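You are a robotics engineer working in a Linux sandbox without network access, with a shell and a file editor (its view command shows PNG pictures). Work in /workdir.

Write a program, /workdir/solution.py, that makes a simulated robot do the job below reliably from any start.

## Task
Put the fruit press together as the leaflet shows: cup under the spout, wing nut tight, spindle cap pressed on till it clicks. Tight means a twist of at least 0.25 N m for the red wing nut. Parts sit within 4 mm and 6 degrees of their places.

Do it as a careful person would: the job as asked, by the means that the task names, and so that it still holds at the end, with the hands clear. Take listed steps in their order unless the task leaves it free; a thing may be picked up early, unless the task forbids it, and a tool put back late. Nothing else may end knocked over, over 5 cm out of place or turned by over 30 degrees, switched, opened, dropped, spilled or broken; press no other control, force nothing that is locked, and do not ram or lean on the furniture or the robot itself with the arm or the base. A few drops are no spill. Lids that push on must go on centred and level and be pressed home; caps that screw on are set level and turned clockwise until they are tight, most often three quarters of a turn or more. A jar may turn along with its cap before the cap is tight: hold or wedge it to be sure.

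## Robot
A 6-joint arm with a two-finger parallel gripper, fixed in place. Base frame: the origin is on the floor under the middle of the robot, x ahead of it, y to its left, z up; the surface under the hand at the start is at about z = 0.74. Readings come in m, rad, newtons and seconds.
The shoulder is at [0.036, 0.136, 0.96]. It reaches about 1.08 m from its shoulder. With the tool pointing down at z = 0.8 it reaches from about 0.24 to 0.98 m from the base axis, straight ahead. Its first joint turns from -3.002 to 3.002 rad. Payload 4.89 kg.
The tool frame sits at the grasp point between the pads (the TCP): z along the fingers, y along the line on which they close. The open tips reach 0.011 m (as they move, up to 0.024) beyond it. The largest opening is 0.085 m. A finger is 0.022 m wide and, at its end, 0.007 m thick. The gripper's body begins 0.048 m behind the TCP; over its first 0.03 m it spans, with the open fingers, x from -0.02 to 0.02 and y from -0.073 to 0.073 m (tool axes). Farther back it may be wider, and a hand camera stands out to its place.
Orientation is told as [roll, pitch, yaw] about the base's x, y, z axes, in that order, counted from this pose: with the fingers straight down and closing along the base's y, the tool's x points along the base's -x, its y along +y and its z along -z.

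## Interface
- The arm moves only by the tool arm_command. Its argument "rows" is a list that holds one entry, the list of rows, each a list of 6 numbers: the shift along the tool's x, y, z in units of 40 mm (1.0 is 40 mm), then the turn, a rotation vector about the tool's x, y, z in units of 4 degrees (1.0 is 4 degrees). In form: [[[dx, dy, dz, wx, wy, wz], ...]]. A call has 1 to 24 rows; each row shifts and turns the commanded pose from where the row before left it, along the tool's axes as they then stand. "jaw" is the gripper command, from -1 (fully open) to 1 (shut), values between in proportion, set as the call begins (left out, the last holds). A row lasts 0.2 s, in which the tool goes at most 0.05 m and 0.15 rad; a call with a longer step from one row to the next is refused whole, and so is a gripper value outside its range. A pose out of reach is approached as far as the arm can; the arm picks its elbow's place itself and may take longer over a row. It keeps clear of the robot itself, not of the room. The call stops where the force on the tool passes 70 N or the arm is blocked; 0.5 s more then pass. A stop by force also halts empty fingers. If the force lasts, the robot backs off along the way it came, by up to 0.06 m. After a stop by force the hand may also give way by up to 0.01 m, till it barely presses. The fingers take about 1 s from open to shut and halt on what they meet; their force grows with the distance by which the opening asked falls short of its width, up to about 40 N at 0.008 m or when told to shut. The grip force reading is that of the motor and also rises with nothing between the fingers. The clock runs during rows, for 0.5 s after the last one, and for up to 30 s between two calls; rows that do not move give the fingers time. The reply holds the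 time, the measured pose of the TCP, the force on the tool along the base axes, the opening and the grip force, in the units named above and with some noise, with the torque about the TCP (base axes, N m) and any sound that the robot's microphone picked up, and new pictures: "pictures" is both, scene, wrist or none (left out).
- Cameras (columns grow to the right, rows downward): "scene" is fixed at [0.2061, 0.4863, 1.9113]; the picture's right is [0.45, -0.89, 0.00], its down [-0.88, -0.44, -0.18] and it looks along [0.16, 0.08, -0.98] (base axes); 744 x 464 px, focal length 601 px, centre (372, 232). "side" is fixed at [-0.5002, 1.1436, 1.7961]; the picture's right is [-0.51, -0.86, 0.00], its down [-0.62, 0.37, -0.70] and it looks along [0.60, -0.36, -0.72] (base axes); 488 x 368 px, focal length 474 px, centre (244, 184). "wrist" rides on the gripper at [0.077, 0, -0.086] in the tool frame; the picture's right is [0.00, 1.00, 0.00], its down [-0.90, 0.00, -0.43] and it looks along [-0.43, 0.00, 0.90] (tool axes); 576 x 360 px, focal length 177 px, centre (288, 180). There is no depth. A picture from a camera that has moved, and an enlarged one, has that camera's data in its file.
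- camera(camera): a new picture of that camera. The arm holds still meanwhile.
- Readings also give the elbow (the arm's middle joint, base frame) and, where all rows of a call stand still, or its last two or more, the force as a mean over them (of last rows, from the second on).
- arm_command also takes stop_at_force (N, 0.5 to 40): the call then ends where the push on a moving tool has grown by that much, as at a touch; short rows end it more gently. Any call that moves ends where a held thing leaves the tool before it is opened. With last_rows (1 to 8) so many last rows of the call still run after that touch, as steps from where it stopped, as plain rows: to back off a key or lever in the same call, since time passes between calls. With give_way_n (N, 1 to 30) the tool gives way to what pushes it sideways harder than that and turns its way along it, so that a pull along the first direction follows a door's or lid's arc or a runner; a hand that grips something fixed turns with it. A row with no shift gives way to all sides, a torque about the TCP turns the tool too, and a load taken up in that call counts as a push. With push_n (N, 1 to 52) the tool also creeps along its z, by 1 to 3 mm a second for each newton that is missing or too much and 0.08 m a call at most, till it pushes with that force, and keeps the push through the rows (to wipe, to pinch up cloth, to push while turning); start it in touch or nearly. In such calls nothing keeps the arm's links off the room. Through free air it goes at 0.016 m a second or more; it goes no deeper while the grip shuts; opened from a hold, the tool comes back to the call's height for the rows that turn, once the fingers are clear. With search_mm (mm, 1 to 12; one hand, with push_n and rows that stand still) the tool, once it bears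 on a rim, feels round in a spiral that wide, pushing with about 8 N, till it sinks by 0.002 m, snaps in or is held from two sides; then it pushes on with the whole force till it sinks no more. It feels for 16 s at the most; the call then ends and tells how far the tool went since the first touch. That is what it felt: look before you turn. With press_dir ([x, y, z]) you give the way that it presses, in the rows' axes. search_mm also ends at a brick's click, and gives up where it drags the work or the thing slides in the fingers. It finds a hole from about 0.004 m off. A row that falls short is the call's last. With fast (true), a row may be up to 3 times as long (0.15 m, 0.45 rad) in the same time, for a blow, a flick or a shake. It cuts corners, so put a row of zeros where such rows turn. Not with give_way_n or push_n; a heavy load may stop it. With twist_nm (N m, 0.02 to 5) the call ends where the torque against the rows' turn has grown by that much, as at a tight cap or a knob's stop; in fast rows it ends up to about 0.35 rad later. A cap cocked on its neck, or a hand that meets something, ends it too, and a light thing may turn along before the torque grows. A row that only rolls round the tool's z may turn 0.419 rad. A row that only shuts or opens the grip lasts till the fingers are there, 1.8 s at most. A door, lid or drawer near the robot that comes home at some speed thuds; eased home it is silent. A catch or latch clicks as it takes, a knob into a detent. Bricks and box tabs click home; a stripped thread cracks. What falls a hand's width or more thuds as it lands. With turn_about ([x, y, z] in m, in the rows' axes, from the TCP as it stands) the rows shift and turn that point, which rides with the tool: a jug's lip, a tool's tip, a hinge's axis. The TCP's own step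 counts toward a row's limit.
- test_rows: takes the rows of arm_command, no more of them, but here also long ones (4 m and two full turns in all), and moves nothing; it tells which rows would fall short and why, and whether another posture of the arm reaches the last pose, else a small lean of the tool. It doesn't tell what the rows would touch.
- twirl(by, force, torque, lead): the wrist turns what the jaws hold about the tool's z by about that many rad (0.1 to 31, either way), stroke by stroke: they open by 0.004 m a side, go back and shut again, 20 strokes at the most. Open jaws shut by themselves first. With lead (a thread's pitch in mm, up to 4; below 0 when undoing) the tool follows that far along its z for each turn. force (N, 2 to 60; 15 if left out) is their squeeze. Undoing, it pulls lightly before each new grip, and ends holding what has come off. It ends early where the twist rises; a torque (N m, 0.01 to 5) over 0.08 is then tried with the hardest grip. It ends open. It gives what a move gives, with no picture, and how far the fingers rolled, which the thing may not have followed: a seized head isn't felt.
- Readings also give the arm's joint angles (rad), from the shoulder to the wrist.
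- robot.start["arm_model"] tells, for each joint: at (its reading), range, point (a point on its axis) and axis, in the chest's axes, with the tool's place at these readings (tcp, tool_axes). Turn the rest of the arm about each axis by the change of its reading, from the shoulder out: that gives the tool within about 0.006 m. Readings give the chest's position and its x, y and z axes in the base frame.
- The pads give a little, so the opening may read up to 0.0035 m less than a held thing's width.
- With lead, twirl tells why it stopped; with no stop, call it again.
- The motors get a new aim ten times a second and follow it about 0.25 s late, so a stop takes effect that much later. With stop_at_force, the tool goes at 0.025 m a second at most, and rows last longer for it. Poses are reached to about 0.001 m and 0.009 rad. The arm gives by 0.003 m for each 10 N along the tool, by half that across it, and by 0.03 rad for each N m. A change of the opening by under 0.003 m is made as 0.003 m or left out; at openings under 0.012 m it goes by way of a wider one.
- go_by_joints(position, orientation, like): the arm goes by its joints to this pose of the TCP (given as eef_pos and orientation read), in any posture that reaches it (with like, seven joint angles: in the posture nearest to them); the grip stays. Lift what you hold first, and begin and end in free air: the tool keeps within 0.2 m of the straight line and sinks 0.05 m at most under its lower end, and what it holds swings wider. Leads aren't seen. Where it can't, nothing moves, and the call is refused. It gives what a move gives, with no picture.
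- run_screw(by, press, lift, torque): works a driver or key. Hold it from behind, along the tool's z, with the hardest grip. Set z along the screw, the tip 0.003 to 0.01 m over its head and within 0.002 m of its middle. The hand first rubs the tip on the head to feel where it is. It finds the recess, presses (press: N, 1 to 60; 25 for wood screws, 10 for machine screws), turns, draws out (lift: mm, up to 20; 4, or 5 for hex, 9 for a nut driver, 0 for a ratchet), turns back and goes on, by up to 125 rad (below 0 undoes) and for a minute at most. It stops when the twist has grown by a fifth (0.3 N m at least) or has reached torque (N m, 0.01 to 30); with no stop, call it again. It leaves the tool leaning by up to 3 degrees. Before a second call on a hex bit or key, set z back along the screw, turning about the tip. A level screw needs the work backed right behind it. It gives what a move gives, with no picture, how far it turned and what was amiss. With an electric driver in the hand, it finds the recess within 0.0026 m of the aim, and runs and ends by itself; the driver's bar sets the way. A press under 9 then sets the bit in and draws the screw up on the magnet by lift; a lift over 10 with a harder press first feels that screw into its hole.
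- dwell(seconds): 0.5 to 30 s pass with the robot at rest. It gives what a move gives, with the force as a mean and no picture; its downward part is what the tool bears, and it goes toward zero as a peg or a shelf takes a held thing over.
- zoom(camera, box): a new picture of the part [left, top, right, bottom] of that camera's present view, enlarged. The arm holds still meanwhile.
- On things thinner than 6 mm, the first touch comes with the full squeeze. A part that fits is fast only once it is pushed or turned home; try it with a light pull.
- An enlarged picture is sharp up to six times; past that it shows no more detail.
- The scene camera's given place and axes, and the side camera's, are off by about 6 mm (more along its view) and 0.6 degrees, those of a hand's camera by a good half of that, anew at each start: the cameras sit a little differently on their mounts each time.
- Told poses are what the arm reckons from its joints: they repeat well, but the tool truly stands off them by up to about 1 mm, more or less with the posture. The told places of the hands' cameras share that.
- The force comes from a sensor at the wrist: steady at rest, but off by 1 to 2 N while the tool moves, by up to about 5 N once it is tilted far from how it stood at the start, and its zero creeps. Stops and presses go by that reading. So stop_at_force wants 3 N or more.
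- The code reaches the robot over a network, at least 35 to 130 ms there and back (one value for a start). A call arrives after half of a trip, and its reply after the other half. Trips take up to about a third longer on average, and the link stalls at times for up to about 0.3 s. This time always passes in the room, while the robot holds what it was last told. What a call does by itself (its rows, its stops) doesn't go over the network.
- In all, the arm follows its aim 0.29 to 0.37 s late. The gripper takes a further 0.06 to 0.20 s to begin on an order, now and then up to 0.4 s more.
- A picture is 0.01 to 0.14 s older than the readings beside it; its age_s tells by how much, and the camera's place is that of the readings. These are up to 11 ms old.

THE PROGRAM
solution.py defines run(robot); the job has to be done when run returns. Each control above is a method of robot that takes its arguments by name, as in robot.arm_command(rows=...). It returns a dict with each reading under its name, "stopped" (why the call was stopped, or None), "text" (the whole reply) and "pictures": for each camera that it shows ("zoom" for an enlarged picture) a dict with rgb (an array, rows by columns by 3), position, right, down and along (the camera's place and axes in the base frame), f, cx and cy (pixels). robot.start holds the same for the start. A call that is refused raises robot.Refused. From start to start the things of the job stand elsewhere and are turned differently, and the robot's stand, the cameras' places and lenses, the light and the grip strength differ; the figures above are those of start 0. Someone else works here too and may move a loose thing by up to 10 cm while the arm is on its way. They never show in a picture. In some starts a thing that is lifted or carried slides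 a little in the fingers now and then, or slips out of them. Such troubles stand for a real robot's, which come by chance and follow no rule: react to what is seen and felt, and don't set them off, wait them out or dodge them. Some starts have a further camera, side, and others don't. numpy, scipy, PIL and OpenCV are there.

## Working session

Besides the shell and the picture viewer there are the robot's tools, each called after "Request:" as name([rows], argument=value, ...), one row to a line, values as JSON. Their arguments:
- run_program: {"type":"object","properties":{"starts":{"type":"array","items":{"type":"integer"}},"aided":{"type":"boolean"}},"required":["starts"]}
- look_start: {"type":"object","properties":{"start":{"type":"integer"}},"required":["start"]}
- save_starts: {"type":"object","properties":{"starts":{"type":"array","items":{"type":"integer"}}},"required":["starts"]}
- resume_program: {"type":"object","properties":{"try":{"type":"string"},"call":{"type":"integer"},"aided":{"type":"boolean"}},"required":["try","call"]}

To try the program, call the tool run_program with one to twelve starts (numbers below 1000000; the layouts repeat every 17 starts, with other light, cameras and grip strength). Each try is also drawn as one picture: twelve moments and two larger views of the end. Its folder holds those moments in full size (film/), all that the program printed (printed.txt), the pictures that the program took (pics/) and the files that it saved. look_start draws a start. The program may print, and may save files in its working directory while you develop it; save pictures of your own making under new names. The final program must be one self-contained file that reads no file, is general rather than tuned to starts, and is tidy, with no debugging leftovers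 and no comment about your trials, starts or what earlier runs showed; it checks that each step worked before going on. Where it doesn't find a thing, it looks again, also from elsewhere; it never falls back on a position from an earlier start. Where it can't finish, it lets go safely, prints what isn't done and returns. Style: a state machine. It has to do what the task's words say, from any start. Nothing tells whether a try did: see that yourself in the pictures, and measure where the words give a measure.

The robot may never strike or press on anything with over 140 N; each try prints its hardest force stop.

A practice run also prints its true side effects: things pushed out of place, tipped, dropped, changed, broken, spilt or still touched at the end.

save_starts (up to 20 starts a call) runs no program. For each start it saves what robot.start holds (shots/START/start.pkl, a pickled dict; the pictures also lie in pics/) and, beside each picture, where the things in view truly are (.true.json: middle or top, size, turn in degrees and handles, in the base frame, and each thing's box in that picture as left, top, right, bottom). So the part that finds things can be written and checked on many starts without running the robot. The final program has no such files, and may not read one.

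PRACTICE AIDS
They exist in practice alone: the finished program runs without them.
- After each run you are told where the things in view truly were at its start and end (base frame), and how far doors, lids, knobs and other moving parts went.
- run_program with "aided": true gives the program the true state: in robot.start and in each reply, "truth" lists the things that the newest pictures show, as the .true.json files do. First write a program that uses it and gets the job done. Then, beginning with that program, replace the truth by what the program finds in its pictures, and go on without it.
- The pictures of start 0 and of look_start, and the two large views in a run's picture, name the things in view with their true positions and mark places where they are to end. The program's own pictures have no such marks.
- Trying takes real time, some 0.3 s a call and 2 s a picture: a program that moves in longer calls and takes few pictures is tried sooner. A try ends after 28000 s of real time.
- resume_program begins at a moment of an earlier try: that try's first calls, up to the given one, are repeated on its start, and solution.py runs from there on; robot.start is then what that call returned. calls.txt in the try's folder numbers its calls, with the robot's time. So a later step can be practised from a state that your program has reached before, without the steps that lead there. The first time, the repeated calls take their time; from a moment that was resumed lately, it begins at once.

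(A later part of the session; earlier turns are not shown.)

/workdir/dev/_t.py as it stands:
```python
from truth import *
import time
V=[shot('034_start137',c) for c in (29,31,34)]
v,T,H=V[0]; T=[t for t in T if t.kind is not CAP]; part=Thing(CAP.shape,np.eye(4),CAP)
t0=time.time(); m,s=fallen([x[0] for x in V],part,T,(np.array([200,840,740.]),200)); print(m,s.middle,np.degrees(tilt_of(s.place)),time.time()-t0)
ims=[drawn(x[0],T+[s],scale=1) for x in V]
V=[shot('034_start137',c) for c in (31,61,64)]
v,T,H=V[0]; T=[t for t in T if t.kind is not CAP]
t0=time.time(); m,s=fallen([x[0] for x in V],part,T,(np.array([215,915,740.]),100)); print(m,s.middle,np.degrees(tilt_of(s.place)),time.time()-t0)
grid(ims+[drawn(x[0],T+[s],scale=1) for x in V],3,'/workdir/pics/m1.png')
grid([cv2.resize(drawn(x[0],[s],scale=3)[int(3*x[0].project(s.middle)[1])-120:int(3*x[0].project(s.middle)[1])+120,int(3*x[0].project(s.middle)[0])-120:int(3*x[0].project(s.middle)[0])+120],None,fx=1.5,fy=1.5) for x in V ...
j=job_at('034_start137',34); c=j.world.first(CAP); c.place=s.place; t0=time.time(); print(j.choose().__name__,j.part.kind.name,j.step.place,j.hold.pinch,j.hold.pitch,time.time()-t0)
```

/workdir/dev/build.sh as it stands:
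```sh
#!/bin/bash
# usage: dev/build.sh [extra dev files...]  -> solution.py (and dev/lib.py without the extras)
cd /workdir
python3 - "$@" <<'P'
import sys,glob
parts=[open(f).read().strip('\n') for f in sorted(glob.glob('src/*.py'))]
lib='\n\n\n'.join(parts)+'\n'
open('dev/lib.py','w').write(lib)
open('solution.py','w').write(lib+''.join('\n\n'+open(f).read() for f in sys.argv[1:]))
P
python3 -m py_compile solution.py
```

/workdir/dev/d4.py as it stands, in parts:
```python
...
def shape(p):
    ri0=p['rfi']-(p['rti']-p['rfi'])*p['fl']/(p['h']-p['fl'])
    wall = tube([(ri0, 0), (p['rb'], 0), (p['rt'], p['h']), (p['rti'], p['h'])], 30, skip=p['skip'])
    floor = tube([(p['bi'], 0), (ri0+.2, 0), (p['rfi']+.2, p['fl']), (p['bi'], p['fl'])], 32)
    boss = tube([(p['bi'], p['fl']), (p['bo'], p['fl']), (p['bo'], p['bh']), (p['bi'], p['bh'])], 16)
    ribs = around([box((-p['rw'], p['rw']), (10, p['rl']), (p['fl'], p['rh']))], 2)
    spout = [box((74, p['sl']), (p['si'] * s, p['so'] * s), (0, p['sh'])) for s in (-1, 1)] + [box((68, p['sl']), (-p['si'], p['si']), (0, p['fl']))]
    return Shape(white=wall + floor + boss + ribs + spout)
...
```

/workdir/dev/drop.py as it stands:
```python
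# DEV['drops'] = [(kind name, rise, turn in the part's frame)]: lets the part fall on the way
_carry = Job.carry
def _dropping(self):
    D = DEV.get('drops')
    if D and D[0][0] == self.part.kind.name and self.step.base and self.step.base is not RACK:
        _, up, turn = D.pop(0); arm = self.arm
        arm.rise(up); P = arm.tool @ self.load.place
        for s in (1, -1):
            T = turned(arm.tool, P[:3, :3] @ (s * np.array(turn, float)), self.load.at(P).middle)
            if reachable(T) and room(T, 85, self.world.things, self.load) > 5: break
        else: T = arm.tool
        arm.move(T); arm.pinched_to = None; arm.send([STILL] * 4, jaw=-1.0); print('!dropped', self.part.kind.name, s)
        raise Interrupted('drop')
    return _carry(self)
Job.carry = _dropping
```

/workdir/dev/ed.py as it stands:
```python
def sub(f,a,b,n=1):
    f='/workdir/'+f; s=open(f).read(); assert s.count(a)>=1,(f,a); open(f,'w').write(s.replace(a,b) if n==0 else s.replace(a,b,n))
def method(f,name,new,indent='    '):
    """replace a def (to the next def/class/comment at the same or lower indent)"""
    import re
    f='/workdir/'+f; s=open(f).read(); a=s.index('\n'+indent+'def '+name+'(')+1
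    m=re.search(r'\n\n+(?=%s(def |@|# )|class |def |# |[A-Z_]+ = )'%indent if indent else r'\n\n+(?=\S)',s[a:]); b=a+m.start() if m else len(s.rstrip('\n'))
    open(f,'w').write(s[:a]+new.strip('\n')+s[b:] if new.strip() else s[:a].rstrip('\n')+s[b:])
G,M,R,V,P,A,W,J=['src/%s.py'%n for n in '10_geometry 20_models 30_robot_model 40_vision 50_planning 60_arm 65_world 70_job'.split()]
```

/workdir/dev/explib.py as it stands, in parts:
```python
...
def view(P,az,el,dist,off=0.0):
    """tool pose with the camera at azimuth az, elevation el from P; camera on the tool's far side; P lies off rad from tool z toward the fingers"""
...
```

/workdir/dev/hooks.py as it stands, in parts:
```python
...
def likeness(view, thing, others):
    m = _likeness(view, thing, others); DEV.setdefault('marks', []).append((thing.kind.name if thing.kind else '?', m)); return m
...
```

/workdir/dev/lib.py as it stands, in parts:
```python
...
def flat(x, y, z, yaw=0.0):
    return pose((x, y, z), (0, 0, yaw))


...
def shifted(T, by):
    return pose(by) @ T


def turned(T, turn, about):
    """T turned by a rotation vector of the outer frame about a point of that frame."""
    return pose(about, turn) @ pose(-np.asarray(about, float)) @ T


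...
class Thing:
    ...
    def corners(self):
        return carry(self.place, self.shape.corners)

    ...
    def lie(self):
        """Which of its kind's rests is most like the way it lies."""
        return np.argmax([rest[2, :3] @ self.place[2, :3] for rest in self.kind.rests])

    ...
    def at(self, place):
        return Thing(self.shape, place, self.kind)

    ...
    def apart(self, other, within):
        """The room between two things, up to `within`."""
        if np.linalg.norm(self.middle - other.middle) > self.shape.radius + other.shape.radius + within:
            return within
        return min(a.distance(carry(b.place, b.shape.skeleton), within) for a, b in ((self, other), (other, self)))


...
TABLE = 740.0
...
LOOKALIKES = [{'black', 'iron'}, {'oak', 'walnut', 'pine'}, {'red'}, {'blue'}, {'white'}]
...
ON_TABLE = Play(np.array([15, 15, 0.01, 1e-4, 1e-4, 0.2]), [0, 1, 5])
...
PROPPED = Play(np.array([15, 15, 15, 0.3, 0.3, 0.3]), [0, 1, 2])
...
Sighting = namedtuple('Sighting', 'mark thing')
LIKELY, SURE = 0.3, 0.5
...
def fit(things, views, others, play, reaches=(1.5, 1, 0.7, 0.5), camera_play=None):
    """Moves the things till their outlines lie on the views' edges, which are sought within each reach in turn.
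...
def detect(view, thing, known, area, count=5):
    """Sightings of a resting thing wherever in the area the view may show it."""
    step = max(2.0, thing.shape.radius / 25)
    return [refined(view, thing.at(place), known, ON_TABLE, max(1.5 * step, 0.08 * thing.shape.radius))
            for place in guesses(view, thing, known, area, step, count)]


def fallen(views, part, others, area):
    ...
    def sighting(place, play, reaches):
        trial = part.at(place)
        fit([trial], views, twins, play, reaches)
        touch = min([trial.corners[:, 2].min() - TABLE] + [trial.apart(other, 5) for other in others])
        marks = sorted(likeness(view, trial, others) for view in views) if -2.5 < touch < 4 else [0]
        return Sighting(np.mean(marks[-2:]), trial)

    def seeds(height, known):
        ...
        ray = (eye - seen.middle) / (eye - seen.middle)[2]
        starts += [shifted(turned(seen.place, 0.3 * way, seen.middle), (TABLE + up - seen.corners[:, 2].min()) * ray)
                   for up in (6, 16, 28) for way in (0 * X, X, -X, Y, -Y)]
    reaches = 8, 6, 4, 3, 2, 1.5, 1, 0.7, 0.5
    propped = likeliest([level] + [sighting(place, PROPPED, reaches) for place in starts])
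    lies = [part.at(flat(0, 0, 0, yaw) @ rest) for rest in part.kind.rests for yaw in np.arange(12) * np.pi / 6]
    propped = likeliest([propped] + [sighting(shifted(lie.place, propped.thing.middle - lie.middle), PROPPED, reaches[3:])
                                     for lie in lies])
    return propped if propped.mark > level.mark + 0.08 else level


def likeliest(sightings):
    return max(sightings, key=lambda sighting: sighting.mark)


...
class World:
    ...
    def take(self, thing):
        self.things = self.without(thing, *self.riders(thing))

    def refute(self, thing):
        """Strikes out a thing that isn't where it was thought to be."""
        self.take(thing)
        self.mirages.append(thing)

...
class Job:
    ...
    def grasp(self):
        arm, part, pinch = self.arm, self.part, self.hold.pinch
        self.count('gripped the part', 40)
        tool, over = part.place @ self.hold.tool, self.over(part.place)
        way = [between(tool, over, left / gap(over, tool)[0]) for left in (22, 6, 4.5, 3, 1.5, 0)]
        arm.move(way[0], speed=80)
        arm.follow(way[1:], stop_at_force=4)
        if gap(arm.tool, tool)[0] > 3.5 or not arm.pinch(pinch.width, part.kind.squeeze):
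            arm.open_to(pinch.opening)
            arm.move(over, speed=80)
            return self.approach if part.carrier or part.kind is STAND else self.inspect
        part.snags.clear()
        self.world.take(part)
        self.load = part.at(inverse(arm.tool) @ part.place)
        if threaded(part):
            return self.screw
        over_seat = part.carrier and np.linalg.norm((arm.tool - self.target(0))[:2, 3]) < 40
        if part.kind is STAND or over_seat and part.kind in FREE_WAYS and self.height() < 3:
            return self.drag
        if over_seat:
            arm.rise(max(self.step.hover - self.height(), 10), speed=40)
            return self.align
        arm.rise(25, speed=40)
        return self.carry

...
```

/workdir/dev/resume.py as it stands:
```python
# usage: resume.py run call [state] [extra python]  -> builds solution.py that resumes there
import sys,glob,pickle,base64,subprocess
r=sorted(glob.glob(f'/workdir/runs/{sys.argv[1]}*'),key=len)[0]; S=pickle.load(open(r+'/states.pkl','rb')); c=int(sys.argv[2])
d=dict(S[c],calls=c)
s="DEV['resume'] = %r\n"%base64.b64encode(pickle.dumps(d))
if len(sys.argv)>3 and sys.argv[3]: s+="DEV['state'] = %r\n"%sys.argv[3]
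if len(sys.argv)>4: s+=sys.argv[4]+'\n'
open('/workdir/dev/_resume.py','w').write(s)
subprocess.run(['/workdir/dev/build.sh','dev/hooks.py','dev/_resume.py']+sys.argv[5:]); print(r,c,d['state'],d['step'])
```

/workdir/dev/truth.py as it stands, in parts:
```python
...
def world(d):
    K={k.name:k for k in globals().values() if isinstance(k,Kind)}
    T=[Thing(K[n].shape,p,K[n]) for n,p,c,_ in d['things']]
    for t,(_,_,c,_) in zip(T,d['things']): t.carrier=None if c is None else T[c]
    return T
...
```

View /workdir/pics/m1.png

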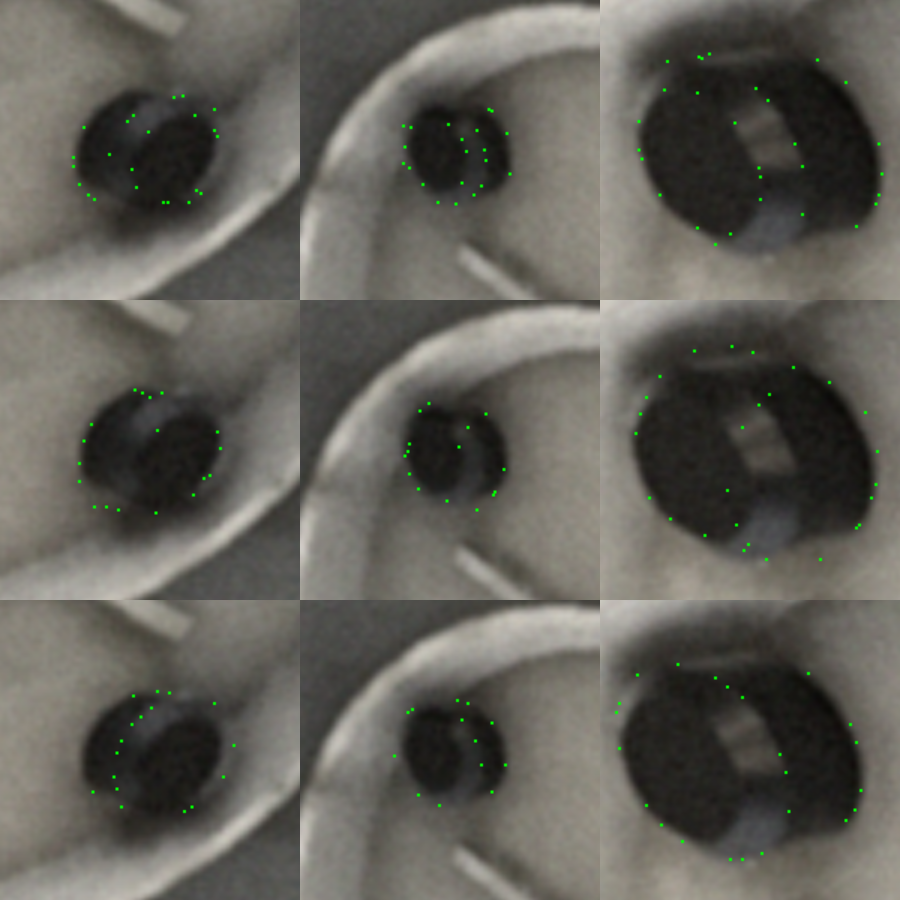

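```bash
cd /workdir/dev && cat > _e.py <<'E'
from ed import *
sub(V,"""        return Sighting(np.mean(marks[-2:]), trial)
""","""        askew = trial.place[2, :3] @ part.kind.rests[trial.lie][2, :3] < 0.995
        return Sighting(np.mean(marks[-2:]) - 0.08 * askew, trial)
""")
sub(V,"return propped if propped.mark > level.mark + 0.08 else level","return propped if propped.mark > level.mark + 0.05 else level")
E
python3 _e.py && ./build.sh dev/hooks.py && python3 _t.py; grep -n "^cap\|^wing nut CHOOSE\|^plate CHOOSE\|^plate CARRY\|^wing nut CARRY" ../runs/034_start128/log.txt | cut -c1-150
```

```text
0.24395405923087918 [244.92 946.83 755.8 ] 92.7255243814959 9.38425087928772
0.4576917007050015 [245.57 945.48 755.65] 154.3309276416893 8.026930093765259
approach cup [[  1.   0.   0. 124.]
 [  0.   1.   0.   0.]
 [  0.   0.   1.  16.]
 [  0.   0.   0.   1.]] Pinch(tip=array([ 0.,  0., 30.]), across=array([-0.5 ,  0.87,  0.  ]), down=array([ 0.,  0., -1.]), width=55, opening=76) -0.0 1.6339445114135742
356:plate CHOOSE #422-422 cpu0.5 pitch -0 tip [0.  0.  8.5] roll -0.1/-1.5
365:plate CARRY #432-435 cpu0.5 cage:0.39 dstand[0.5 -0.7 -0.0 | -0.0 0.0 0.0] dcage[-0.0 0.7 0.0 | -0.0 -0.0 -0.0] Tstand(-1.5 2.2 -0.2 0 t0) Tcage(-
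375:wing nut CHOOSE #443-443 cpu0.1 pitch -0 tip [0. 0. 4.] roll -1.4/0.1
384:wing nut CARRY #453-456 cpu0.4 cage:0.37 dstand[-0.6 0.6 0.0 | -0.0 0.0 -0.0] dcage[0.2 -0.7 -0.0 | 0.0 0.0 0.0] Tstand(-1.6 1.3 -0.2 0 t0) Tcage(
512:cap CHOOSE #568-568 cpu0.1 pitch -0 tip [0. 0. 2.] roll -0.2/-0.5
514:cap APPROACH #568-571 cpu0.2 cap:0.61 dcap[0.3 0.0 -0.0 | 0.0 0.0 -0.0] Tstand(-1.6 1.3 -0.2 0 t0) Tcage(-1.0 0.3 -0.2 0 t0)
516:cap AIM #571-574 cpu0.1 cap:0.77 dcap[0.4 0.0 -0.0 | 0.0 0.0 0.0] Tstand(-1.6 1.3 -0.2 0 t0) Tcage(-1.0 0.3 -0.2 0 t0)
519:cap GRASP #574-578 cpu0.0
521:cap CARRY #578-581 cpu0.4 cage:0.43 dstand[0.5 -0.1 -0.0 | -0.0 0.0 -0.0] dcage[-0.3 0.3 0.0 | -0.1 0.1 -0.0] Tstand(-1.9 1.8 -0.2 0 t0) Tcage(-1.
522:cap ALIGN #581-583 cpu0.5 slide[-0.3 0.4 -0.2 | 0.0 0.3 0.0] Tstand(-1.9 1.8 -0.2 0 t0) Tcage(-1.3 0.7 -0.2 0 t0)
525:cap INSERT #583-584 cpu0.0
527:cap RELEASE #584-586 cpu0.0
532:cap PRESS #586-594 cpu0.1 cap:0.66 dcap[0.1 1.2 -0.0 | 0.2 0.1 -0.0] Tstand(-1.9 1.8 -0.2 0 t0) Tcage(-1.3 0.7 -0.2 0 t0)
534:cap CHECK #594-595 cpu1.3 cap:0.66,0.66,0.66,0.66 dcap[0.5 -0.7 0.0 | -0.1 0.0 -0.0] Tstand(-1.9 1.8 -0.2 0 t0) Tcage(-1.3 0.7 -0.2 0 t0)
535:cap CHOOSE #595-595 cpu0.0 pitch -0 tip [0. 0. 2.] roll -0.4/-0.4
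538:cap FINISH #595-597 cpu0.1 Tstand(-1.9 1.8 -0.2 0 t0) Tcage(-1.3 0.7 -0.2 0 t0)
```

```bash
cd /workdir/dev && cat > _e.py <<'E'
from ed import *
method(V,'fallen','''
def fallen(views, part, others, area):
    """The likeliest sighting, in views from several sides, of a part that lies on the table or propped on something."""
    def sighting(place, play=PROPPED, reaches=(8, 6, 4, 3, 2, 1.5, 1, 0.7, 0.5)):
        trial = part.at(place)
        fit([trial], views, twins, play, reaches)
        touch = min([trial.corners[:, 2].min() - TABLE] + [trial.apart(other, 5) for other in others])
        marks = sorted(likeness(view, trial, others) for view in views) if -2.5 < touch < 4 else [0]
        askew = trial.place[2, :3] @ part.kind.rests[trial.lie][2, :3] < 0.995
        return Sighting(np.mean(marks[-2:]) - 0.08 * askew, trial)

    def seeds(height, known):
        found = [(seen, view.eye) for view in views for rest in part.kind.rests
                 for seen in detect(view, part.at(shifted(rest, height * Z)), known, area)]
        return sorted(found, key=lambda seed: -seed[0].mark)

    hues = next(hues for hues in LOOKALIKES if part.shape.colours[0] in hues)
    twins, found = [other for other in others if other.shape.colours[0] in hues], seeds(0, others)[:8]
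    level = likeliest([Sighting(0, part)] + [sighting(seen.thing.place, ON_TABLE, (2, 1.5, 1, 0.7, 0.5)) for seen, _ in found])
    if level.mark > SURE and all(level.thing.apart(other, 3) >= 3 for other in others):
        return level
    starts = []
    for (_, seen), eye in found[:2] + seeds(20, twins)[:4]:
        ray = (eye - seen.middle) / (eye - seen.middle)[2]
        starts += [shifted(turned(seen.place, 0.3 * way, seen.middle), (TABLE + up - seen.corners[:, 2].min()) * ray)
                   for up in (6, 16, 28) for way in (0 * X, X, -X, Y, -Y)]
    propped = likeliest([level] + [sighting(place) for place in starts])
    lies = [part.at(flat(0, 0, 0, yaw) @ rest) for rest in part.kind.rests for yaw in np.arange(8) * np.pi / 4]
    propped = likeliest([propped] + [sighting(shifted(lie.place, propped.thing.middle - lie.middle)) for lie in lies])
    return propped if propped.mark > level.mark + 0.05 else level
''',indent='')
E
python3 _e.py && ./build.sh dev/hooks.py && python3 _t.py; cd /workdir; python3 dev/resume.py 034_start128 568 '' "DEV['drops']=[('cap',25,(0,1.1,0)),('cap',45,(1.0,0,0)),('cap',90,(0,0.8,0))]" dev/drop.py
```

```text
0.24395405923087918 [244.92 946.83 755.8 ] 92.7255243814959 11.257362604141235
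0.4880472193405576 [248.58 950.63 750.87] 1.2460695839130145 8.649224042892456
approach cup [[  1.   0.   0. 124.]
 [  0.   1.   0.   0.]
 [  0.   0.   1.  16.]
 [  0.   0.   0.   1.]] Pinch(tip=array([ 0.,  0., 30.]), across=array([-0.5 ,  0.87,  0.  ]), down=array([ 0.,  0., -1.]), width=55, opening=76) -0.0 0.3582584857940674
/workdir/runs/034_start128 568 tick_off wing nut
```

Request:
resume_program(try="034_start128", call=568, aided=true)

```text
start 128: the program ran to its end; ended at 1470 s after 60 calls; force stops 0; side effects: press cap on the floor; picture: runs/035_start128/film.png
truly, at the start (base frame, m): press stand middle [0.394, 0.651, 0.845], turned -139.0 degrees; blue juice cup middle [0.373, 0.407, 0.766], turned -9.0 degrees; white juice pan middle [0.174, 0.887, 0.751], turned -139.0 degrees; hoop cage middle [0.126, 0.67, 0.773], turned 47.0 degrees; stave middle [0.564, 0.493, 0.792], turned -45.0 degrees; stave middle [0.595, 0.461, 0.792], turned -45.0 degrees; stave middle [0.627, 0.429, 0.792], turned -45.0 degrees; stave middle [0.659, 0.397, 0.792], turned -45.0 degrees; stave middle [0.69, 0.365, 0.792], turned -45.0 degrees; stave middle [0.598, 0.527, 0.792], turned -45.0 degrees; stave middle [0.63, 0.495, 0.792], turned -45.0 degrees; stave middle [0.661, 0.463, 0.792], turned -45.0 degrees; stave middle [0.693, 0.431, 0.792], turned -45.0 degrees; stave middle [0.724, 0.399, 0.792], turned -45.0 degrees; half-round pressing board middle [0.741, 0.514, 0.761], turned -127.0 degrees; pressing block middle [0.714, 0.256, 0.759], turned 4.0 degrees
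truly, at the end (base frame, m): press stand middle [0.394, 0.651, 0.845], turned -139.0 degrees; blue juice cup middle [0.34, 0.713, 0.782], turned 93.0 degrees; white juice pan middle [0.409, 0.635, 0.831], turned -139.0 degrees; hoop cage middle [0.421, 0.62, 0.857], turned 39.0 degrees; stave middle [0.455, 0.673, 0.868], turned -33.0 degrees; stave middle [0.418, 0.683, 0.868], turned 3.0 degrees; stave middle [0.479, 0.643, 0.868], turned 111.0 degrees; stave middle [0.382, 0.669, 0.868], turned 39.0 degrees; stave middle [0.482, 0.605, 0.868], turned 75.0 degrees; stave middle [0.362, 0.636, 0.868], turned 75.0 degrees; stave middle [0.461, 0.573, 0.868], turned 39.0 degrees; stave middle [0.364, 0.598, 0.868], turned 111.0 degrees; stave middle [0.425, 0.559, 0.868], turned 3.0 degrees; stave middle [0.388, 0.568, 0.868], turned -33.0 degrees; half-round pressing board middle [0.44, 0.599, 0.845], turned -139.0 degrees; pressing block middle [0.406, 0.606, 0.879], turned 41.0 degrees
!dropped cap 1
Giving up: searched the table too often.
Not fitted: cap.
!cup 0.2/-0/0 pan 1.8/0/0 cage 0.9/-2/0 board 0.8/0/0 block 0.5/-0/0 staves(10) 3.1/2/0
fitted 19 rss 230
```

```bash
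cd /workdir; cut -c1-250 runs/035_start128/log.txt; cat dev/mm.py; ls runs/035_start128/pics | tr '\n' ' '
```

```text
cap CHOOSE #568-568 cpu0.3 pitch -0 tip [0. 0. 2.] roll -0.2/-0.5
   #569 t1270.9 jaw=0.02 z256.8 F [1.0, 0.2, 0.3] M [-0.03, 0.15, -0.06] w42.0/0N 
cap APPROACH #568-571 cpu0.2 cap:0.62 dcap[0.6 -0.0 -0.0 | 0.0 0.0 0.0] Tstand(-1.6 1.3 -0.2 0 t0) Tcage(-1.0 0.3 -0.2 0 t0)
   #573 t1278.8 stop_at_force=6.00 z63.5 F [1.0, 0.4, 1.1] M [-0.08, 0.12, -0.03] w42.0/0N 
cap AIM #571-574 cpu0.1 cap:0.75 dcap[0.0 0.1 -0.0 | -0.0 0.0 0.0] Tstand(-1.6 1.3 -0.2 0 t0) Tcage(-1.0 0.3 -0.2 0 t0)
   #576 t1282.7 stop_at_force=4.00 z26.5 F [0.1, 0.1, 0.4] M [-0.02, 0.02, -0.01] w42.0/0N 
   #577 t1285.0 jaw=0.65 z26.5 F [0.1, 0.0, 0.4] M [0.0, 0.01, -0.02] w21.6/31N 
cap GRASP #574-578 cpu0.0
   #581 t1293.3 jaw=-1.00 z66.5 F [4.0, -1.6, -0.9] M [0.05, 0.42, -0.23] w85.1/0N 
!dropped cap 1
cap CARRY #578-581 cpu0.0
   #582 t1297.9 z299.4 F [3.8, -1.3, -2.2] M [0.03, 0.59, -0.2] w85.1/0N heard: thud, thud 
cap RECOVER #581-582 cpu0.0
cap RETRIEVE #582-582 cpu0.0
cap INSPECT #582-589 cpu9.7 cap:0.45,0.41,0.37,0.33 Tstand(-1.6 1.3 -0.2 0 t0) Tcage(-1.0 0.3 -0.2 0 t0)
cap SURVEY #589-595 cpu9.6 cap:0.48,0.40,0.32,0.32
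stand 420 621 131; rack 643 447 -46; leaflet 442 841 35; cup 338 714 101; pan 420 621 131; cage 420 620 -15; board 420 621 131; board 420 621 -49; block 435 633 131; block 405 607 -49; plate 420 620 11; wing nut 420 619 -74; cap 1002 239 -51 Tstand(-
cap INSPECT #595-602 cpu9.9 cap:0.34,0.33,0.33,0.33 Tstand(-1.6 1.3 -0.2 0 t0) Tcage(-1.0 0.3 -0.2 0 t0)
cap SURVEY #602-607 cpu11.0 cap:0.43,0.41,0.35,0.35
stand 420 621 131; rack 643 447 -46; leaflet 442 841 35; cup 338 714 101; pan 420 621 131; cage 420 620 -15; board 420 621 131; board 420 621 -49; block 435 633 131; block 405 607 -49; plate 420 620 11; wing nut 420 619 -74; cap 1002 239 -51 Tstand(-
cap INSPECT #607-614 cpu13.3 cap:0.45,0.42,0.42,0.37 Tstand(-1.6 1.3 -0.2 0 t0) Tcage(-1.0 0.3 -0.2 0 t0)
cap SURVEY #614-619 cpu10.5 cap:0.31,0.31,0.30,0.30
stand 420 621 131; rack 643 447 -46; leaflet 442 841 35; cup 338 714 101; pan 420 621 131; cage 420 620 -15; board 420 621 131; board 420 621 -49; block 435 633 131; block 405 607 -49; plate 420 620 11; wing nut 420 619 -74; cap 1001 229 -140 Tstand(
cap INSPECT #619-626 cpu14.6 cap:0.45,0.39,0.38,0.35 Tstand(-1.6 1.3 -0.2 0 t0) Tcage(-1.0 0.3 -0.2 0 t0)
cap SURVEY #626-626 cpu0.0
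stand 420 621 131; rack 643 447 -46; leaflet 442 841 35; cup 338 714 101; pan 420 621 131; cage 420 620 -15; board 420 621 131; board 420 621 -49; block 435 633 131; block 405 607 -49; plate 420 620 11; wing nut 420 619 -74
Giving up: searched the table too often.
cap ABANDON #626-626 cpu0.0
Not fitted: cap.
!cup 0.2/-0/0 pan 1.8/0/0 cage 0.9/-2/0 board 0.8/0/0 block 0.5/-0/0 staves(10) 3.1/2/0
cap FINISH #626-628 cpu0.1 Tstand(-1.6 1.3 -0.2 0 t0) Tcage(-1.0 0.3 -0.2 0 t0)
# usage: mm.py cols scale run:call[:n] ...   (n: no dots; call may be a range a-b)
from truth import *
cols,sc=int(sys.argv[1]),float(sys.argv[2]); ims=[]
for a in sys.argv[3:]:
    r,cs,*o=a.split(':'); C=sorted(pickle.load(open(rundir(r)+'/views.pkl','rb')))
    for cc in cs.split(','):
        lo,hi=(list(map(int,cc.split('-')))*2)[:2]
        for c in [c for c in C if lo<=c<=hi] or [min(c for c in C if c>=lo)]:
            v,T,H=shot(r,c); im=drawn(v,T,H,1.5*max(1,sc),not o); k=sc*576/im.shape[1]; im=cv2.resize(im,None,fx=k,fy=k,interpolation=cv2.INTER_AREA)
            cv2.putText(im,'%s %d %s'%(r.split('_')[-1],c,v.d['name']),(4,14),0,.5,(0,255,255),1); ims.append(im[:int(360*sc)])
grid(ims,cols,'/workdir/pics/m1.png')
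625_zoom.json 625_zoom.png 628_zoom.json 628_zoom.png 631_zoom.json 631_zoom.png 641_zoom.json 641_zoom.png 644_zoom.json 644_zoom.png 647_zoom.json 647_zoom.png 650_scene.json 650_scene.png 651_zoom.json 651_zoom.png 652_zoom.json 652_zoom.png 653_zoom.json 653_zoom.png 655_zoom.json 655_zoom.png 657_zoom.json 657_zoom.png 660_zoom.json 660_zoom.png 662_scene.json 662_scene.png 663_zoom.json 663_zoom.png 664_zoom.json 664_zoom.png 665_zoom.json 665_zoom.png 667_zoom.json 667_zoom.png 669_zoom.json 669_zoom.png 672_zoom.json 672_zoom.png 674_scene.json 674_scene.png 675_zoom.json 675_zoom.png 676_zoom.json 676_zoom.png 677_zoom.json 677_zoom.png 679_zoom.json 679_zoom.png 681_zoom.json 681_zoom.png 684_zoom.json 684_zoom.png 686_scene.json 686_scene.png 
```

View /workdir/runs/035_start128/film.png

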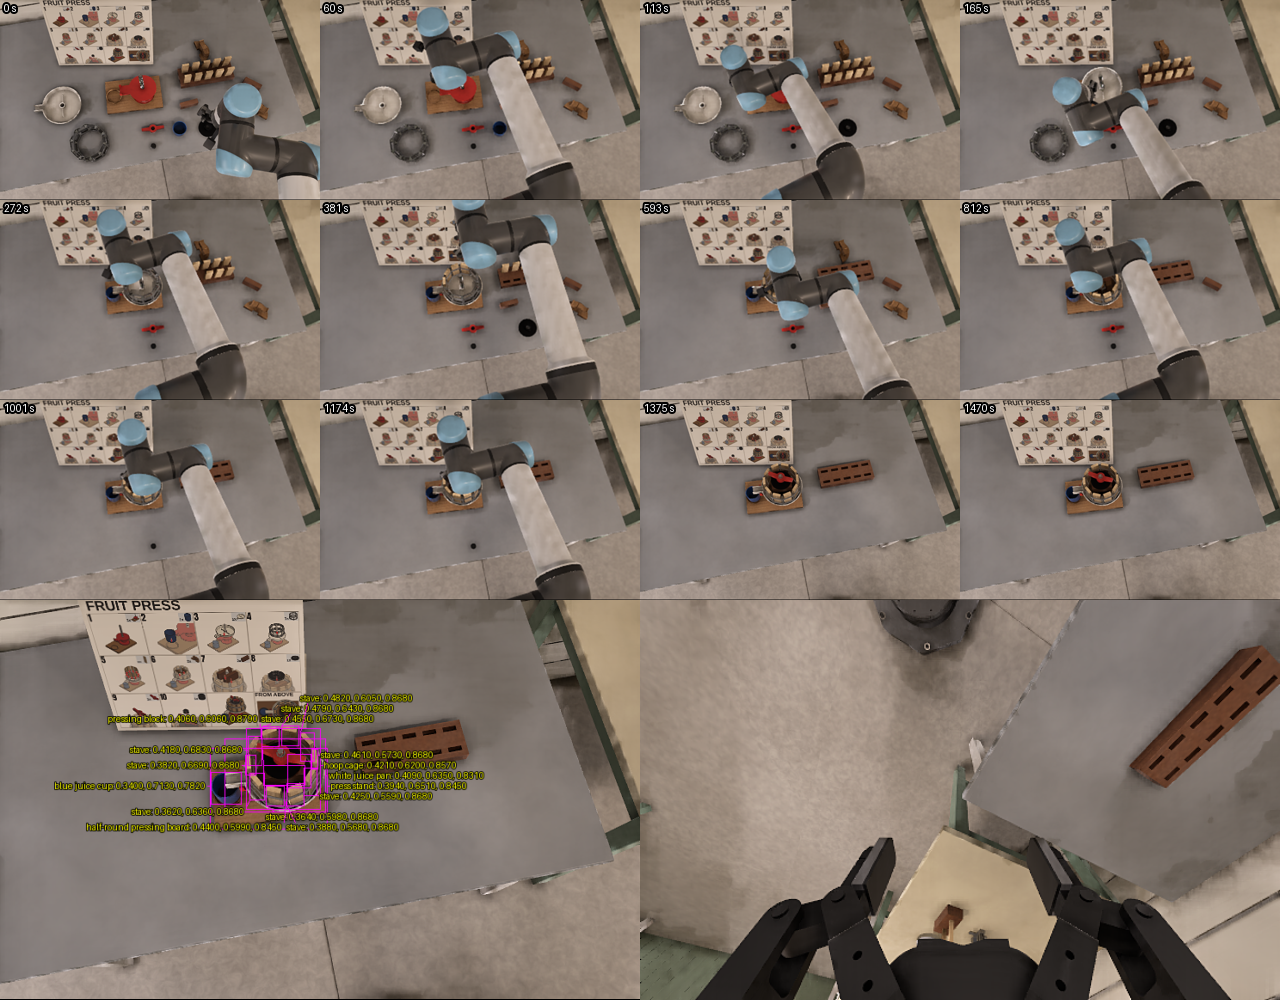

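```bash
cd /workdir/dev && cat > _e.py <<'E'
from ed import *
sub(J,"""            world.take(part)
            return self.survey
        part.place, part.carrier, world.things""","""            world.refute(part)
            return self.survey
        part.place, part.carrier, world.things""")
E
python3 _e.py; cd /workdir; python3 dev/resume.py 034_start128 568 '' "DEV['drops']=[('cap',80,(0,0.1,0)),('cap',0,(0.9,0,0)),('cap',20,(0.6,0,0))]" dev/drop.py
```

```text
/workdir/runs/034_start128 568 tick_off wing nut
```

Request:
resume_program(try="034_start128", call=568, aided=true)

```text
start 128: the program ran to its end; ended at 1788 s after 235 calls; force stops 0; side effects: none; picture: runs/036_start128/film.png
truly, at the start (base frame, m): press stand middle [0.394, 0.651, 0.845], turned -139.0 degrees; blue juice cup middle [0.373, 0.407, 0.766], turned -9.0 degrees; white juice pan middle [0.174, 0.887, 0.751], turned -139.0 degrees; hoop cage middle [0.126, 0.67, 0.773], turned 47.0 degrees; stave middle [0.564, 0.493, 0.792], turned -45.0 degrees; stave middle [0.595, 0.461, 0.792], turned -45.0 degrees; stave middle [0.627, 0.429, 0.792], turned -45.0 degrees; stave middle [0.659, 0.397, 0.792], turned -45.0 degrees; stave middle [0.69, 0.365, 0.792], turned -45.0 degrees; stave middle [0.598, 0.527, 0.792], turned -45.0 degrees; stave middle [0.63, 0.495, 0.792], turned -45.0 degrees; stave middle [0.661, 0.463, 0.792], turned -45.0 degrees; stave middle [0.693, 0.431, 0.792], turned -45.0 degrees; stave middle [0.724, 0.399, 0.792], turned -45.0 degrees; half-round pressing board middle [0.741, 0.514, 0.761], turned -127.0 degrees; pressing block middle [0.714, 0.256, 0.759], turned 4.0 degrees
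truly, at the end (base frame, m): press stand middle [0.394, 0.651, 0.845], turned -139.0 degrees; blue juice cup middle [0.34, 0.713, 0.782], turned 93.0 degrees; white juice pan middle [0.409, 0.635, 0.831], turned -139.0 degrees; hoop cage middle [0.421, 0.62, 0.857], turned 39.0 degrees; stave middle [0.455, 0.673, 0.868], turned -33.0 degrees; stave middle [0.418, 0.683, 0.868], turned 3.0 degrees; stave middle [0.479, 0.643, 0.868], turned 111.0 degrees; stave middle [0.382, 0.669, 0.868], turned 39.0 degrees; stave middle [0.482, 0.605, 0.868], turned 75.0 degrees; stave middle [0.362, 0.636, 0.868], turned 75.0 degrees; stave middle [0.461, 0.573, 0.868], turned 39.0 degrees; stave middle [0.364, 0.598, 0.868], turned 111.0 degrees; stave middle [0.425, 0.559, 0.868], turned 3.0 degrees; stave middle [0.388, 0.568, 0.868], turned -33.0 degrees; half-round pressing board middle [0.44, 0.599, 0.845], turned -139.0 degrees; pressing block middle [0.406, 0.606, 0.879], turned 41.0 degrees
!dropped cap 1
!dropped cap 1
!dropped cap -1
The press is put together.
!cup 0.2/-0/0 pan 1.8/0/0 cage 0.9/-2/0 board 0.8/0/0 block 0.5/-0/0 staves(10) 3.1/2/0
fitted 20 rss 198
```

```bash
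cd /workdir; grep -v "^   #" runs/036_start128/log.txt | sed 's/ Tstand.*//' | cut -c1-170
```

```text
cap CHOOSE #568-568 cpu0.3 pitch -0 tip [0. 0. 2.] roll -0.2/-0.5
cap APPROACH #568-571 cpu0.2 cap:0.62 dcap[0.5 -0.0 -0.0 | 0.0 0.0 -0.0]
cap AIM #571-574 cpu0.1 cap:0.77 dcap[0.3 -0.0 -0.0 | 0.0 -0.0 -0.0]
cap GRASP #574-578 cpu0.0
!dropped cap 1
cap CARRY #578-581 cpu0.0
cap RECOVER #581-582 cpu0.0
cap RETRIEVE #582-582 cpu0.0
cap INSPECT #582-595 cpu6.6 cap:0.93,0.93,0.90,0.90 dcap[66.1 -36.5 15.0 | -144.4 107.5 -0.0]
~cap CHOOSE #595-595 cpu1.8 pitch 30 tip [-2.    3.46 13.  ] roll 1.2/1.5
~cap APPROACH #595-598 cpu0.2 cap:0.85 dcap[-0.2 0.8 0.0 | -0.0 -0.0 0.0]
~cap AIM #598-601 cpu0.1 cap:0.84 dcap[0.0 -1.0 0.0 | -0.0 -0.0 -0.0]
~cap GRASP #601-605 cpu0.0
~cap CARRY #605-608 cpu0.1
~cap ALIGN #608-610 cpu0.3 slide[-0.5 0.4 -0.2 | -0.0 0.1 -0.0]
   short 0.3 [0.0 0.0 0.0 | 0.0 0.0 0.0]
~cap INSERT #610-611 cpu0.0
~cap RELEASE #611-614 cpu0.1
~cap CHECK #614-614 cpu0.0
~cap RETRIEVE #614-614 cpu0.0
~cap INSPECT #614-627 cpu6.5 cap:0.65,0.64,0.64,0.63 dcap[-0.9 -0.5 0.1 | 0.4 -1.4 30.0]
~cap CHOOSE #627-627 cpu0.7 pitch 30 tip [ 0.  -9.  14.5] roll 0.8/1.5
~cap APPROACH #627-630 cpu0.1 cap:0.70 dcap[-0.2 -0.0 0.8 | 0.0 0.9 -0.0]
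~cap AIM #630-633 cpu0.1 cap:0.83 dcap[-0.4 -0.0 -0.6 | 0.0 0.3 -0.0]
~cap GRASP #633-637 cpu0.0
~cap CARRY #637-640 cpu0.1
~cap ALIGN #640-642 cpu0.5 slide[-0.2 0.4 0.6 | -0.0 0.2 -0.0]
   short 0.1 [0.0 0.0 0.0 | 0.0 0.0 0.0]
~cap INSERT #642-643 cpu0.0
~cap RELEASE #643-645 cpu0.0
~cap CHECK #645-646 cpu0.2 cap:0.83,0.83,0.24,0.02 dcap[0.0 -0.0 -0.0 | 0.0 0.0 -0.0]
cap CHOOSE #646-646 cpu0.2 pitch -0 tip [0. 0. 2.] roll 0.1/0.2
cap APPROACH #646-649 cpu0.2 cap:0.66 dcap[0.2 -0.7 -0.0 | -0.0 -0.0 0.0]
cap AIM #649-652 cpu0.1 cap:0.81 dcap[-0.4 0.8 -0.0 | -0.0 0.0 -0.0]
cap GRASP #652-656 cpu0.0
!dropped cap 1
cap CARRY #656-658 cpu0.0
cap RECOVER #658-659 cpu0.0
cap RETRIEVE #659-659 cpu0.0
cap INSPECT #659-672 cpu7.3 cap:0.92,0.92,0.92,0.90 dcap[39.0 28.9 15.0 | 178.5 -23.0 0.0]
~cap CHOOSE #672-672 cpu3.5 pitch 30 tip [ 0.  4. 13.] roll 1.0/1.5
~cap APPROACH #672-675 cpu0.2 cap:0.80 dcap[-0.3 1.1 0.0 | -0.0 -0.0 -0.0]
~cap AIM #675-678 cpu0.1 cap:0.85 dcap[0.0 -1.1 0.0 | -0.0 0.0 -0.0]
~cap GRASP #678-682 cpu0.0
~cap CARRY #682-686 cpu0.2
~cap ALIGN #686-688 cpu0.5 slide[0.0 0.3 0.1 | -0.1 -0.0 0.1]
   short 0.1 [0.0 0.0 0.0 | 0.0 0.0 0.0]
~cap INSERT #688-689 cpu0.0
~cap RELEASE #689-692 cpu0.0
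~cap CHECK #692-692 cpu0.0
~cap RETRIEVE #692-692 cpu0.0
~cap INSPECT #692-706 cpu6.9 cap:0.75,0.75,0.75,0.75 dcap[2.3 0.0 -0.2 | -0.0 -1.2 -0.0]
~cap CHOOSE #706-706 cpu0.6 pitch 30 tip [ 0.  -9.  14.5] roll -1.9/1.5
~cap APPROACH #706-710 cpu0.3 cap:0.58 dcap[-0.5 -0.0 -0.4 | 0.0 1.3 -0.0]
~cap AIM #710-713 cpu0.1 cap:0.76 dcap[0.0 0.0 -0.2 | 0.0 -0.6 -0.0]
~cap GRASP #713-717 cpu0.0
~cap CARRY #717-721 cpu0.2
~cap ALIGN #721-723 cpu0.6 slide[0.4 0.4 -0.0 | 0.0 -0.1 0.1]
   short 0.5 [0.0 0.0 0.0 | 0.0 0.0 0.0]
~cap INSERT #723-724 cpu0.0
~cap RELEASE #724-726 cpu0.0
~cap CHECK #726-727 cpu0.2 cap:0.82,0.82,0.23,0.23 dcap[-0.1 -0.1 -0.0 | 0.0 -0.0 0.0]
cap CHOOSE #727-727 cpu0.1 pitch -0 tip [0. 0. 2.] roll -0.1/-0.0
cap APPROACH #727-730 cpu0.2 cap:0.68 dcap[-0.2 0.4 -0.0 | 0.0 0.0 0.0]
cap AIM #730-733 cpu0.1 cap:0.78 dcap[0.1 -0.0 -0.0 | -0.0 0.0 -0.0]
cap GRASP #733-737 cpu0.0
!dropped cap -1
cap CARRY #737-740 cpu0.0
cap RECOVER #740-741 cpu0.0
cap RETRIEVE #741-741 cpu0.0
cap INSPECT #741-754 cpu15.6 cap:0.67,0.65,0.64,0.63 dcap[2.7 -73.2 11.1 | 0.4 127.1 127.1]
~cap CHOOSE #754-754 cpu0.5 pitch 45 tip [ 0.  -9.  14.5] roll -0.0/1.5
~cap APPROACH #754-757 cpu0.2 cap:0.65 dcap[0.4 -0.0 -0.5 | 0.0 0.7 -0.0]
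~cap AIM #757-760 cpu0.1 cap:0.70 dcap[-0.1 -0.0 0.1 | 0.0 1.0 0.0]
~cap GRASP #760-764 cpu0.0
~cap CARRY #764-767 cpu0.1
~cap ALIGN #767-769 cpu0.4 slide[-0.3 0.5 0.2 | 0.2 -0.2 -0.2]
   short 0.8 [0.0 0.0 0.0 | 0.0 0.0 0.0]
~cap INSERT #769-770 cpu0.0
~cap RELEASE #770-772 cpu0.0
~cap CHECK #772-773 cpu0.3 cap:0.76,0.76,0.20,0.18 dcap[0.3 0.1 -0.0 | 0.0 -0.0 0.0]
cap CHOOSE #773-773 cpu0.2 pitch -0 tip [0. 0. 2.] roll -0.1/0.5
cap APPROACH #773-776 cpu0.2 cap:0.65 dcap[-0.3 0.9 -0.0 | 0.0 -0.0 -0.0]
cap AIM #776-779 cpu0.1 cap:0.80 dcap[0.2 -0.3 -0.0 | 0.0 0.0 0.0]
cap GRASP #779-783 cpu0.0
   centre 0.75 [0.5 -0.1 -0.0 | -0.0 0.0 -0.0]
cap CARRY #783-786 cpu0.4 cage:0.38 dstand[0.5 -0.1 -0.0 | -0.0 0.0 -0.0] dcage[-0.3 0.4 0.0 | -0.1 0.0 -0.1]
cap ALIGN #786-788 cpu0.5 slide[-0.4 0.4 0.6 | -0.0 0.1 0.0]
   short 1.2 [0.0 0.0 0.0 | 0.0 0.0 0.0]
cap INSERT #788-789 cpu0.0
cap RELEASE #789-791 cpu0.0
cap PRESS #791-800 cpu0.1 cap:0.65 dcap[0.5 -0.9 -0.0 | -0.1 -0.0 -0.0]
   check 0.71 [0.4 -0.5 -0.0 | -0.1 0.1 -0.0]
cap CHECK #800-801 cpu1.1 cap:0.71,0.71,0.71,0.71 dcap[-0.2 0.4 0.0 | -0.0 0.1 -0.0]
cap CHOOSE #801-801 cpu0.0 pitch -0 tip [0. 0. 2.] roll -0.4/-0.4
The press is put together.
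!cup 0.2/-0/0 pan 1.8/0/0 cage 0.9/-2/0 board 0.8/0/0 block 0.5/-0/0 staves(10) 3.1/2/0
cap FINISH #801-803 cpu0.1
```

```bash
cd /workdir; python3 dev/resume.py 034_start128 422 '' "DEV['drops']=[('plate',80,(0.3,0.3,0)),('plate',50,(0.8,0.8,0)),('wing nut',80,(0.15,0.15,0)),('wing nut',30,(0.8,0,0)),('wing nut',50,(0,0.8,0))]; DEV['stop']=lambda j,n: n=='regrip'" dev/drop.py
```

```text
/workdir/runs/034_start128 422 tick_off block 1
```

Request:
resume_program(try="034_start128", call=422, aided=true)

```text
start 128: the program ran to its end; ended at 1350 s after 130 calls; force stops 0; side effects: press nut on the floor; picture: runs/037_start128/film.png
truly, at the start (base frame, m): press stand middle [0.394, 0.651, 0.845], turned -139.0 degrees; blue juice cup middle [0.373, 0.407, 0.766], turned -9.0 degrees; white juice pan middle [0.174, 0.887, 0.751], turned -139.0 degrees; hoop cage middle [0.126, 0.67, 0.773], turned 47.0 degrees; stave middle [0.564, 0.493, 0.792], turned -45.0 degrees; stave middle [0.595, 0.461, 0.792], turned -45.0 degrees; stave middle [0.627, 0.429, 0.792], turned -45.0 degrees; stave middle [0.659, 0.397, 0.792], turned -45.0 degrees; stave middle [0.69, 0.365, 0.792], turned -45.0 degrees; stave middle [0.598, 0.527, 0.792], turned -45.0 degrees; stave middle [0.63, 0.495, 0.792], turned -45.0 degrees; stave middle [0.661, 0.463, 0.792], turned -45.0 degrees; stave middle [0.693, 0.431, 0.792], turned -45.0 degrees; stave middle [0.724, 0.399, 0.792], turned -45.0 degrees; half-round pressing board middle [0.741, 0.514, 0.761], turned -127.0 degrees; pressing block middle [0.714, 0.256, 0.759], turned 4.0 degrees
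truly, at the end (base frame, m): press stand middle [0.394, 0.651, 0.845], turned -139.0 degrees; blue juice cup middle [0.34, 0.713, 0.782], turned 93.0 degrees; white juice pan middle [0.409, 0.635, 0.831], turned -139.0 degrees; hoop cage middle [0.421, 0.62, 0.857], turned 39.0 degrees; stave middle [0.455, 0.673, 0.868], turned -33.0 degrees; stave middle [0.418, 0.683, 0.868], turned 3.0 degrees; stave middle [0.479, 0.643, 0.868], turned 111.0 degrees; stave middle [0.382, 0.669, 0.868], turned 39.0 degrees; stave middle [0.482, 0.605, 0.868], turned 75.0 degrees; stave middle [0.362, 0.636, 0.868], turned 75.0 degrees; stave middle [0.461, 0.573, 0.868], turned 39.0 degrees; stave middle [0.364, 0.598, 0.868], turned 111.0 degrees; stave middle [0.425, 0.559, 0.868], turned 3.0 degrees; stave middle [0.388, 0.569, 0.868], turned -33.0 degrees; half-round pressing board middle [0.44, 0.599, 0.845], turned -139.0 degrees; pressing block middle [0.407, 0.607, 0.879], turned 41.0 degrees
!dropped plate 1
!dropped plate 1
!dropped wing nut 1
!Traceback (most recent call last):
  File "solution.py", line 2070, in run
    job.run()
    ~~~~~~~^^
  File "solution.py", line 1365, in run
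    state = state()
  File "solution.py", line 2047, in g
    if name == 'choose' and job.hold: s += ' pitch %.0f tip %s roll %.1f/%.1f' % (np.degrees(job.hold.pitch), job.hold.pinch.tip, posture(job.part.place @ job.hold.tool).roll, posture(job.arm.tool).roll)
                                                                                                                                          ^^^^^^^^^^^^^^
AttributeError: 'NoneType' object has no attribute 'place'

fitted 18 rss 501
```

```bash
cd /workdir; grep -v "^   #" runs/037_start128/log.txt | sed 's/ Tstand.*//' | grep -v "APPROACH\|GRASP\|CARRY\|RECOVER\|RETRIEVE\|INSERT\|RELEASE" | cut -c1-150
```

```text
plate CHOOSE #422-422 cpu0.3 pitch -0 tip [0.  0.  8.5] roll -0.1/-1.5
plate AIM #425-428 cpu0.1 plate:0.82 dplate[0.3 0.1 -0.0 | 0.0 0.0 -0.0]
!dropped plate 1
plate INSPECT #436-449 cpu8.7 plate:0.88,0.88,0.88,0.87 wing nut:0.00,0.00,0.00 dplate[-6.3 4.3 0.0 | -0.0 -0.0 -0.6]
plate CHOOSE #449-449 cpu0.3 pitch -0 tip [0.  0.  8.5] roll -0.1/1.5
plate AIM #452-455 cpu0.2 plate:0.84 dplate[0.1 0.1 0.0 | 0.0 0.0 -0.0]
!dropped plate 1
plate INSPECT #463-476 cpu10.7 plate:0.86,0.85,0.85,0.85 wing nut:0.00,0.00,0.00 dplate[-8.9 7.2 -0.0 | -0.0 0.0 0.1]
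plate CHOOSE #476-476 cpu0.4 pitch -0 tip [0.  0.  8.5] roll -0.1/1.5
plate AIM #479-482 cpu0.2 plate:0.84 dplate[-0.0 0.2 -0.0 | 0.0 0.0 0.0]
   centre 0.85 [0.4 -0.8 -0.0 | -0.0 0.0 0.0]
plate ALIGN #489-491 cpu1.5 slide[0.1 0.4 0.1 | 0.0 -0.0 0.1]
   short 0.4 [0.0 0.0 0.0 | 0.0 0.0 0.0]
   check 0.76 [0.7 1.0 -0.0 | -0.0 -0.2 0.0]
plate CHECK #496-497 cpu1.2 plate:0.76,0.76,0.76,0.76 dplate[0.7 1.0 -0.0 | -0.0 -0.2 0.0]
wing nut CHOOSE #497-497 cpu0.1 pitch -0 tip [0. 0. 4.] roll -1.5/0.1
wing nut AIM #500-503 cpu0.1 wing nut:0.77 dwing nut[0.5 -0.1 0.0 | 0.0 0.0 0.1]
!dropped wing nut 1
wing nut INSPECT #511-518 cpu73.5 wing nut:0.16,0.15,0.14,0.14
wing nut SURVEY #518-552 cpu253.1 wing nut:0.16,0.14,0.13,0.12
stand 420 621 131; rack 643 447 -46; leaflet 442 841 35; cap 258 459 0; cup 338 715 101; pan 420 621 131; cage 420 621 -15; board 420 621 131; board 4
!Traceback (most recent call last):
  File "solution.py", line 2070, in run
    job.run()
    ~~~~~~~^^
  File "solution.py", line 1365, in run
    state = state()
  File "solution.py", line 2047, in g
    if name == 'choose' and job.hold: s += ' pitch %.0f tip %s roll %.1f/%.1f' % (np.degrees(job.hold.pitch), job.hold.pinch.tip, posture(job.part.pla
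                                                                                                                                          ^^^^^^^^^^^^
AttributeError: 'NoneType' object has no attribute 'place'
```

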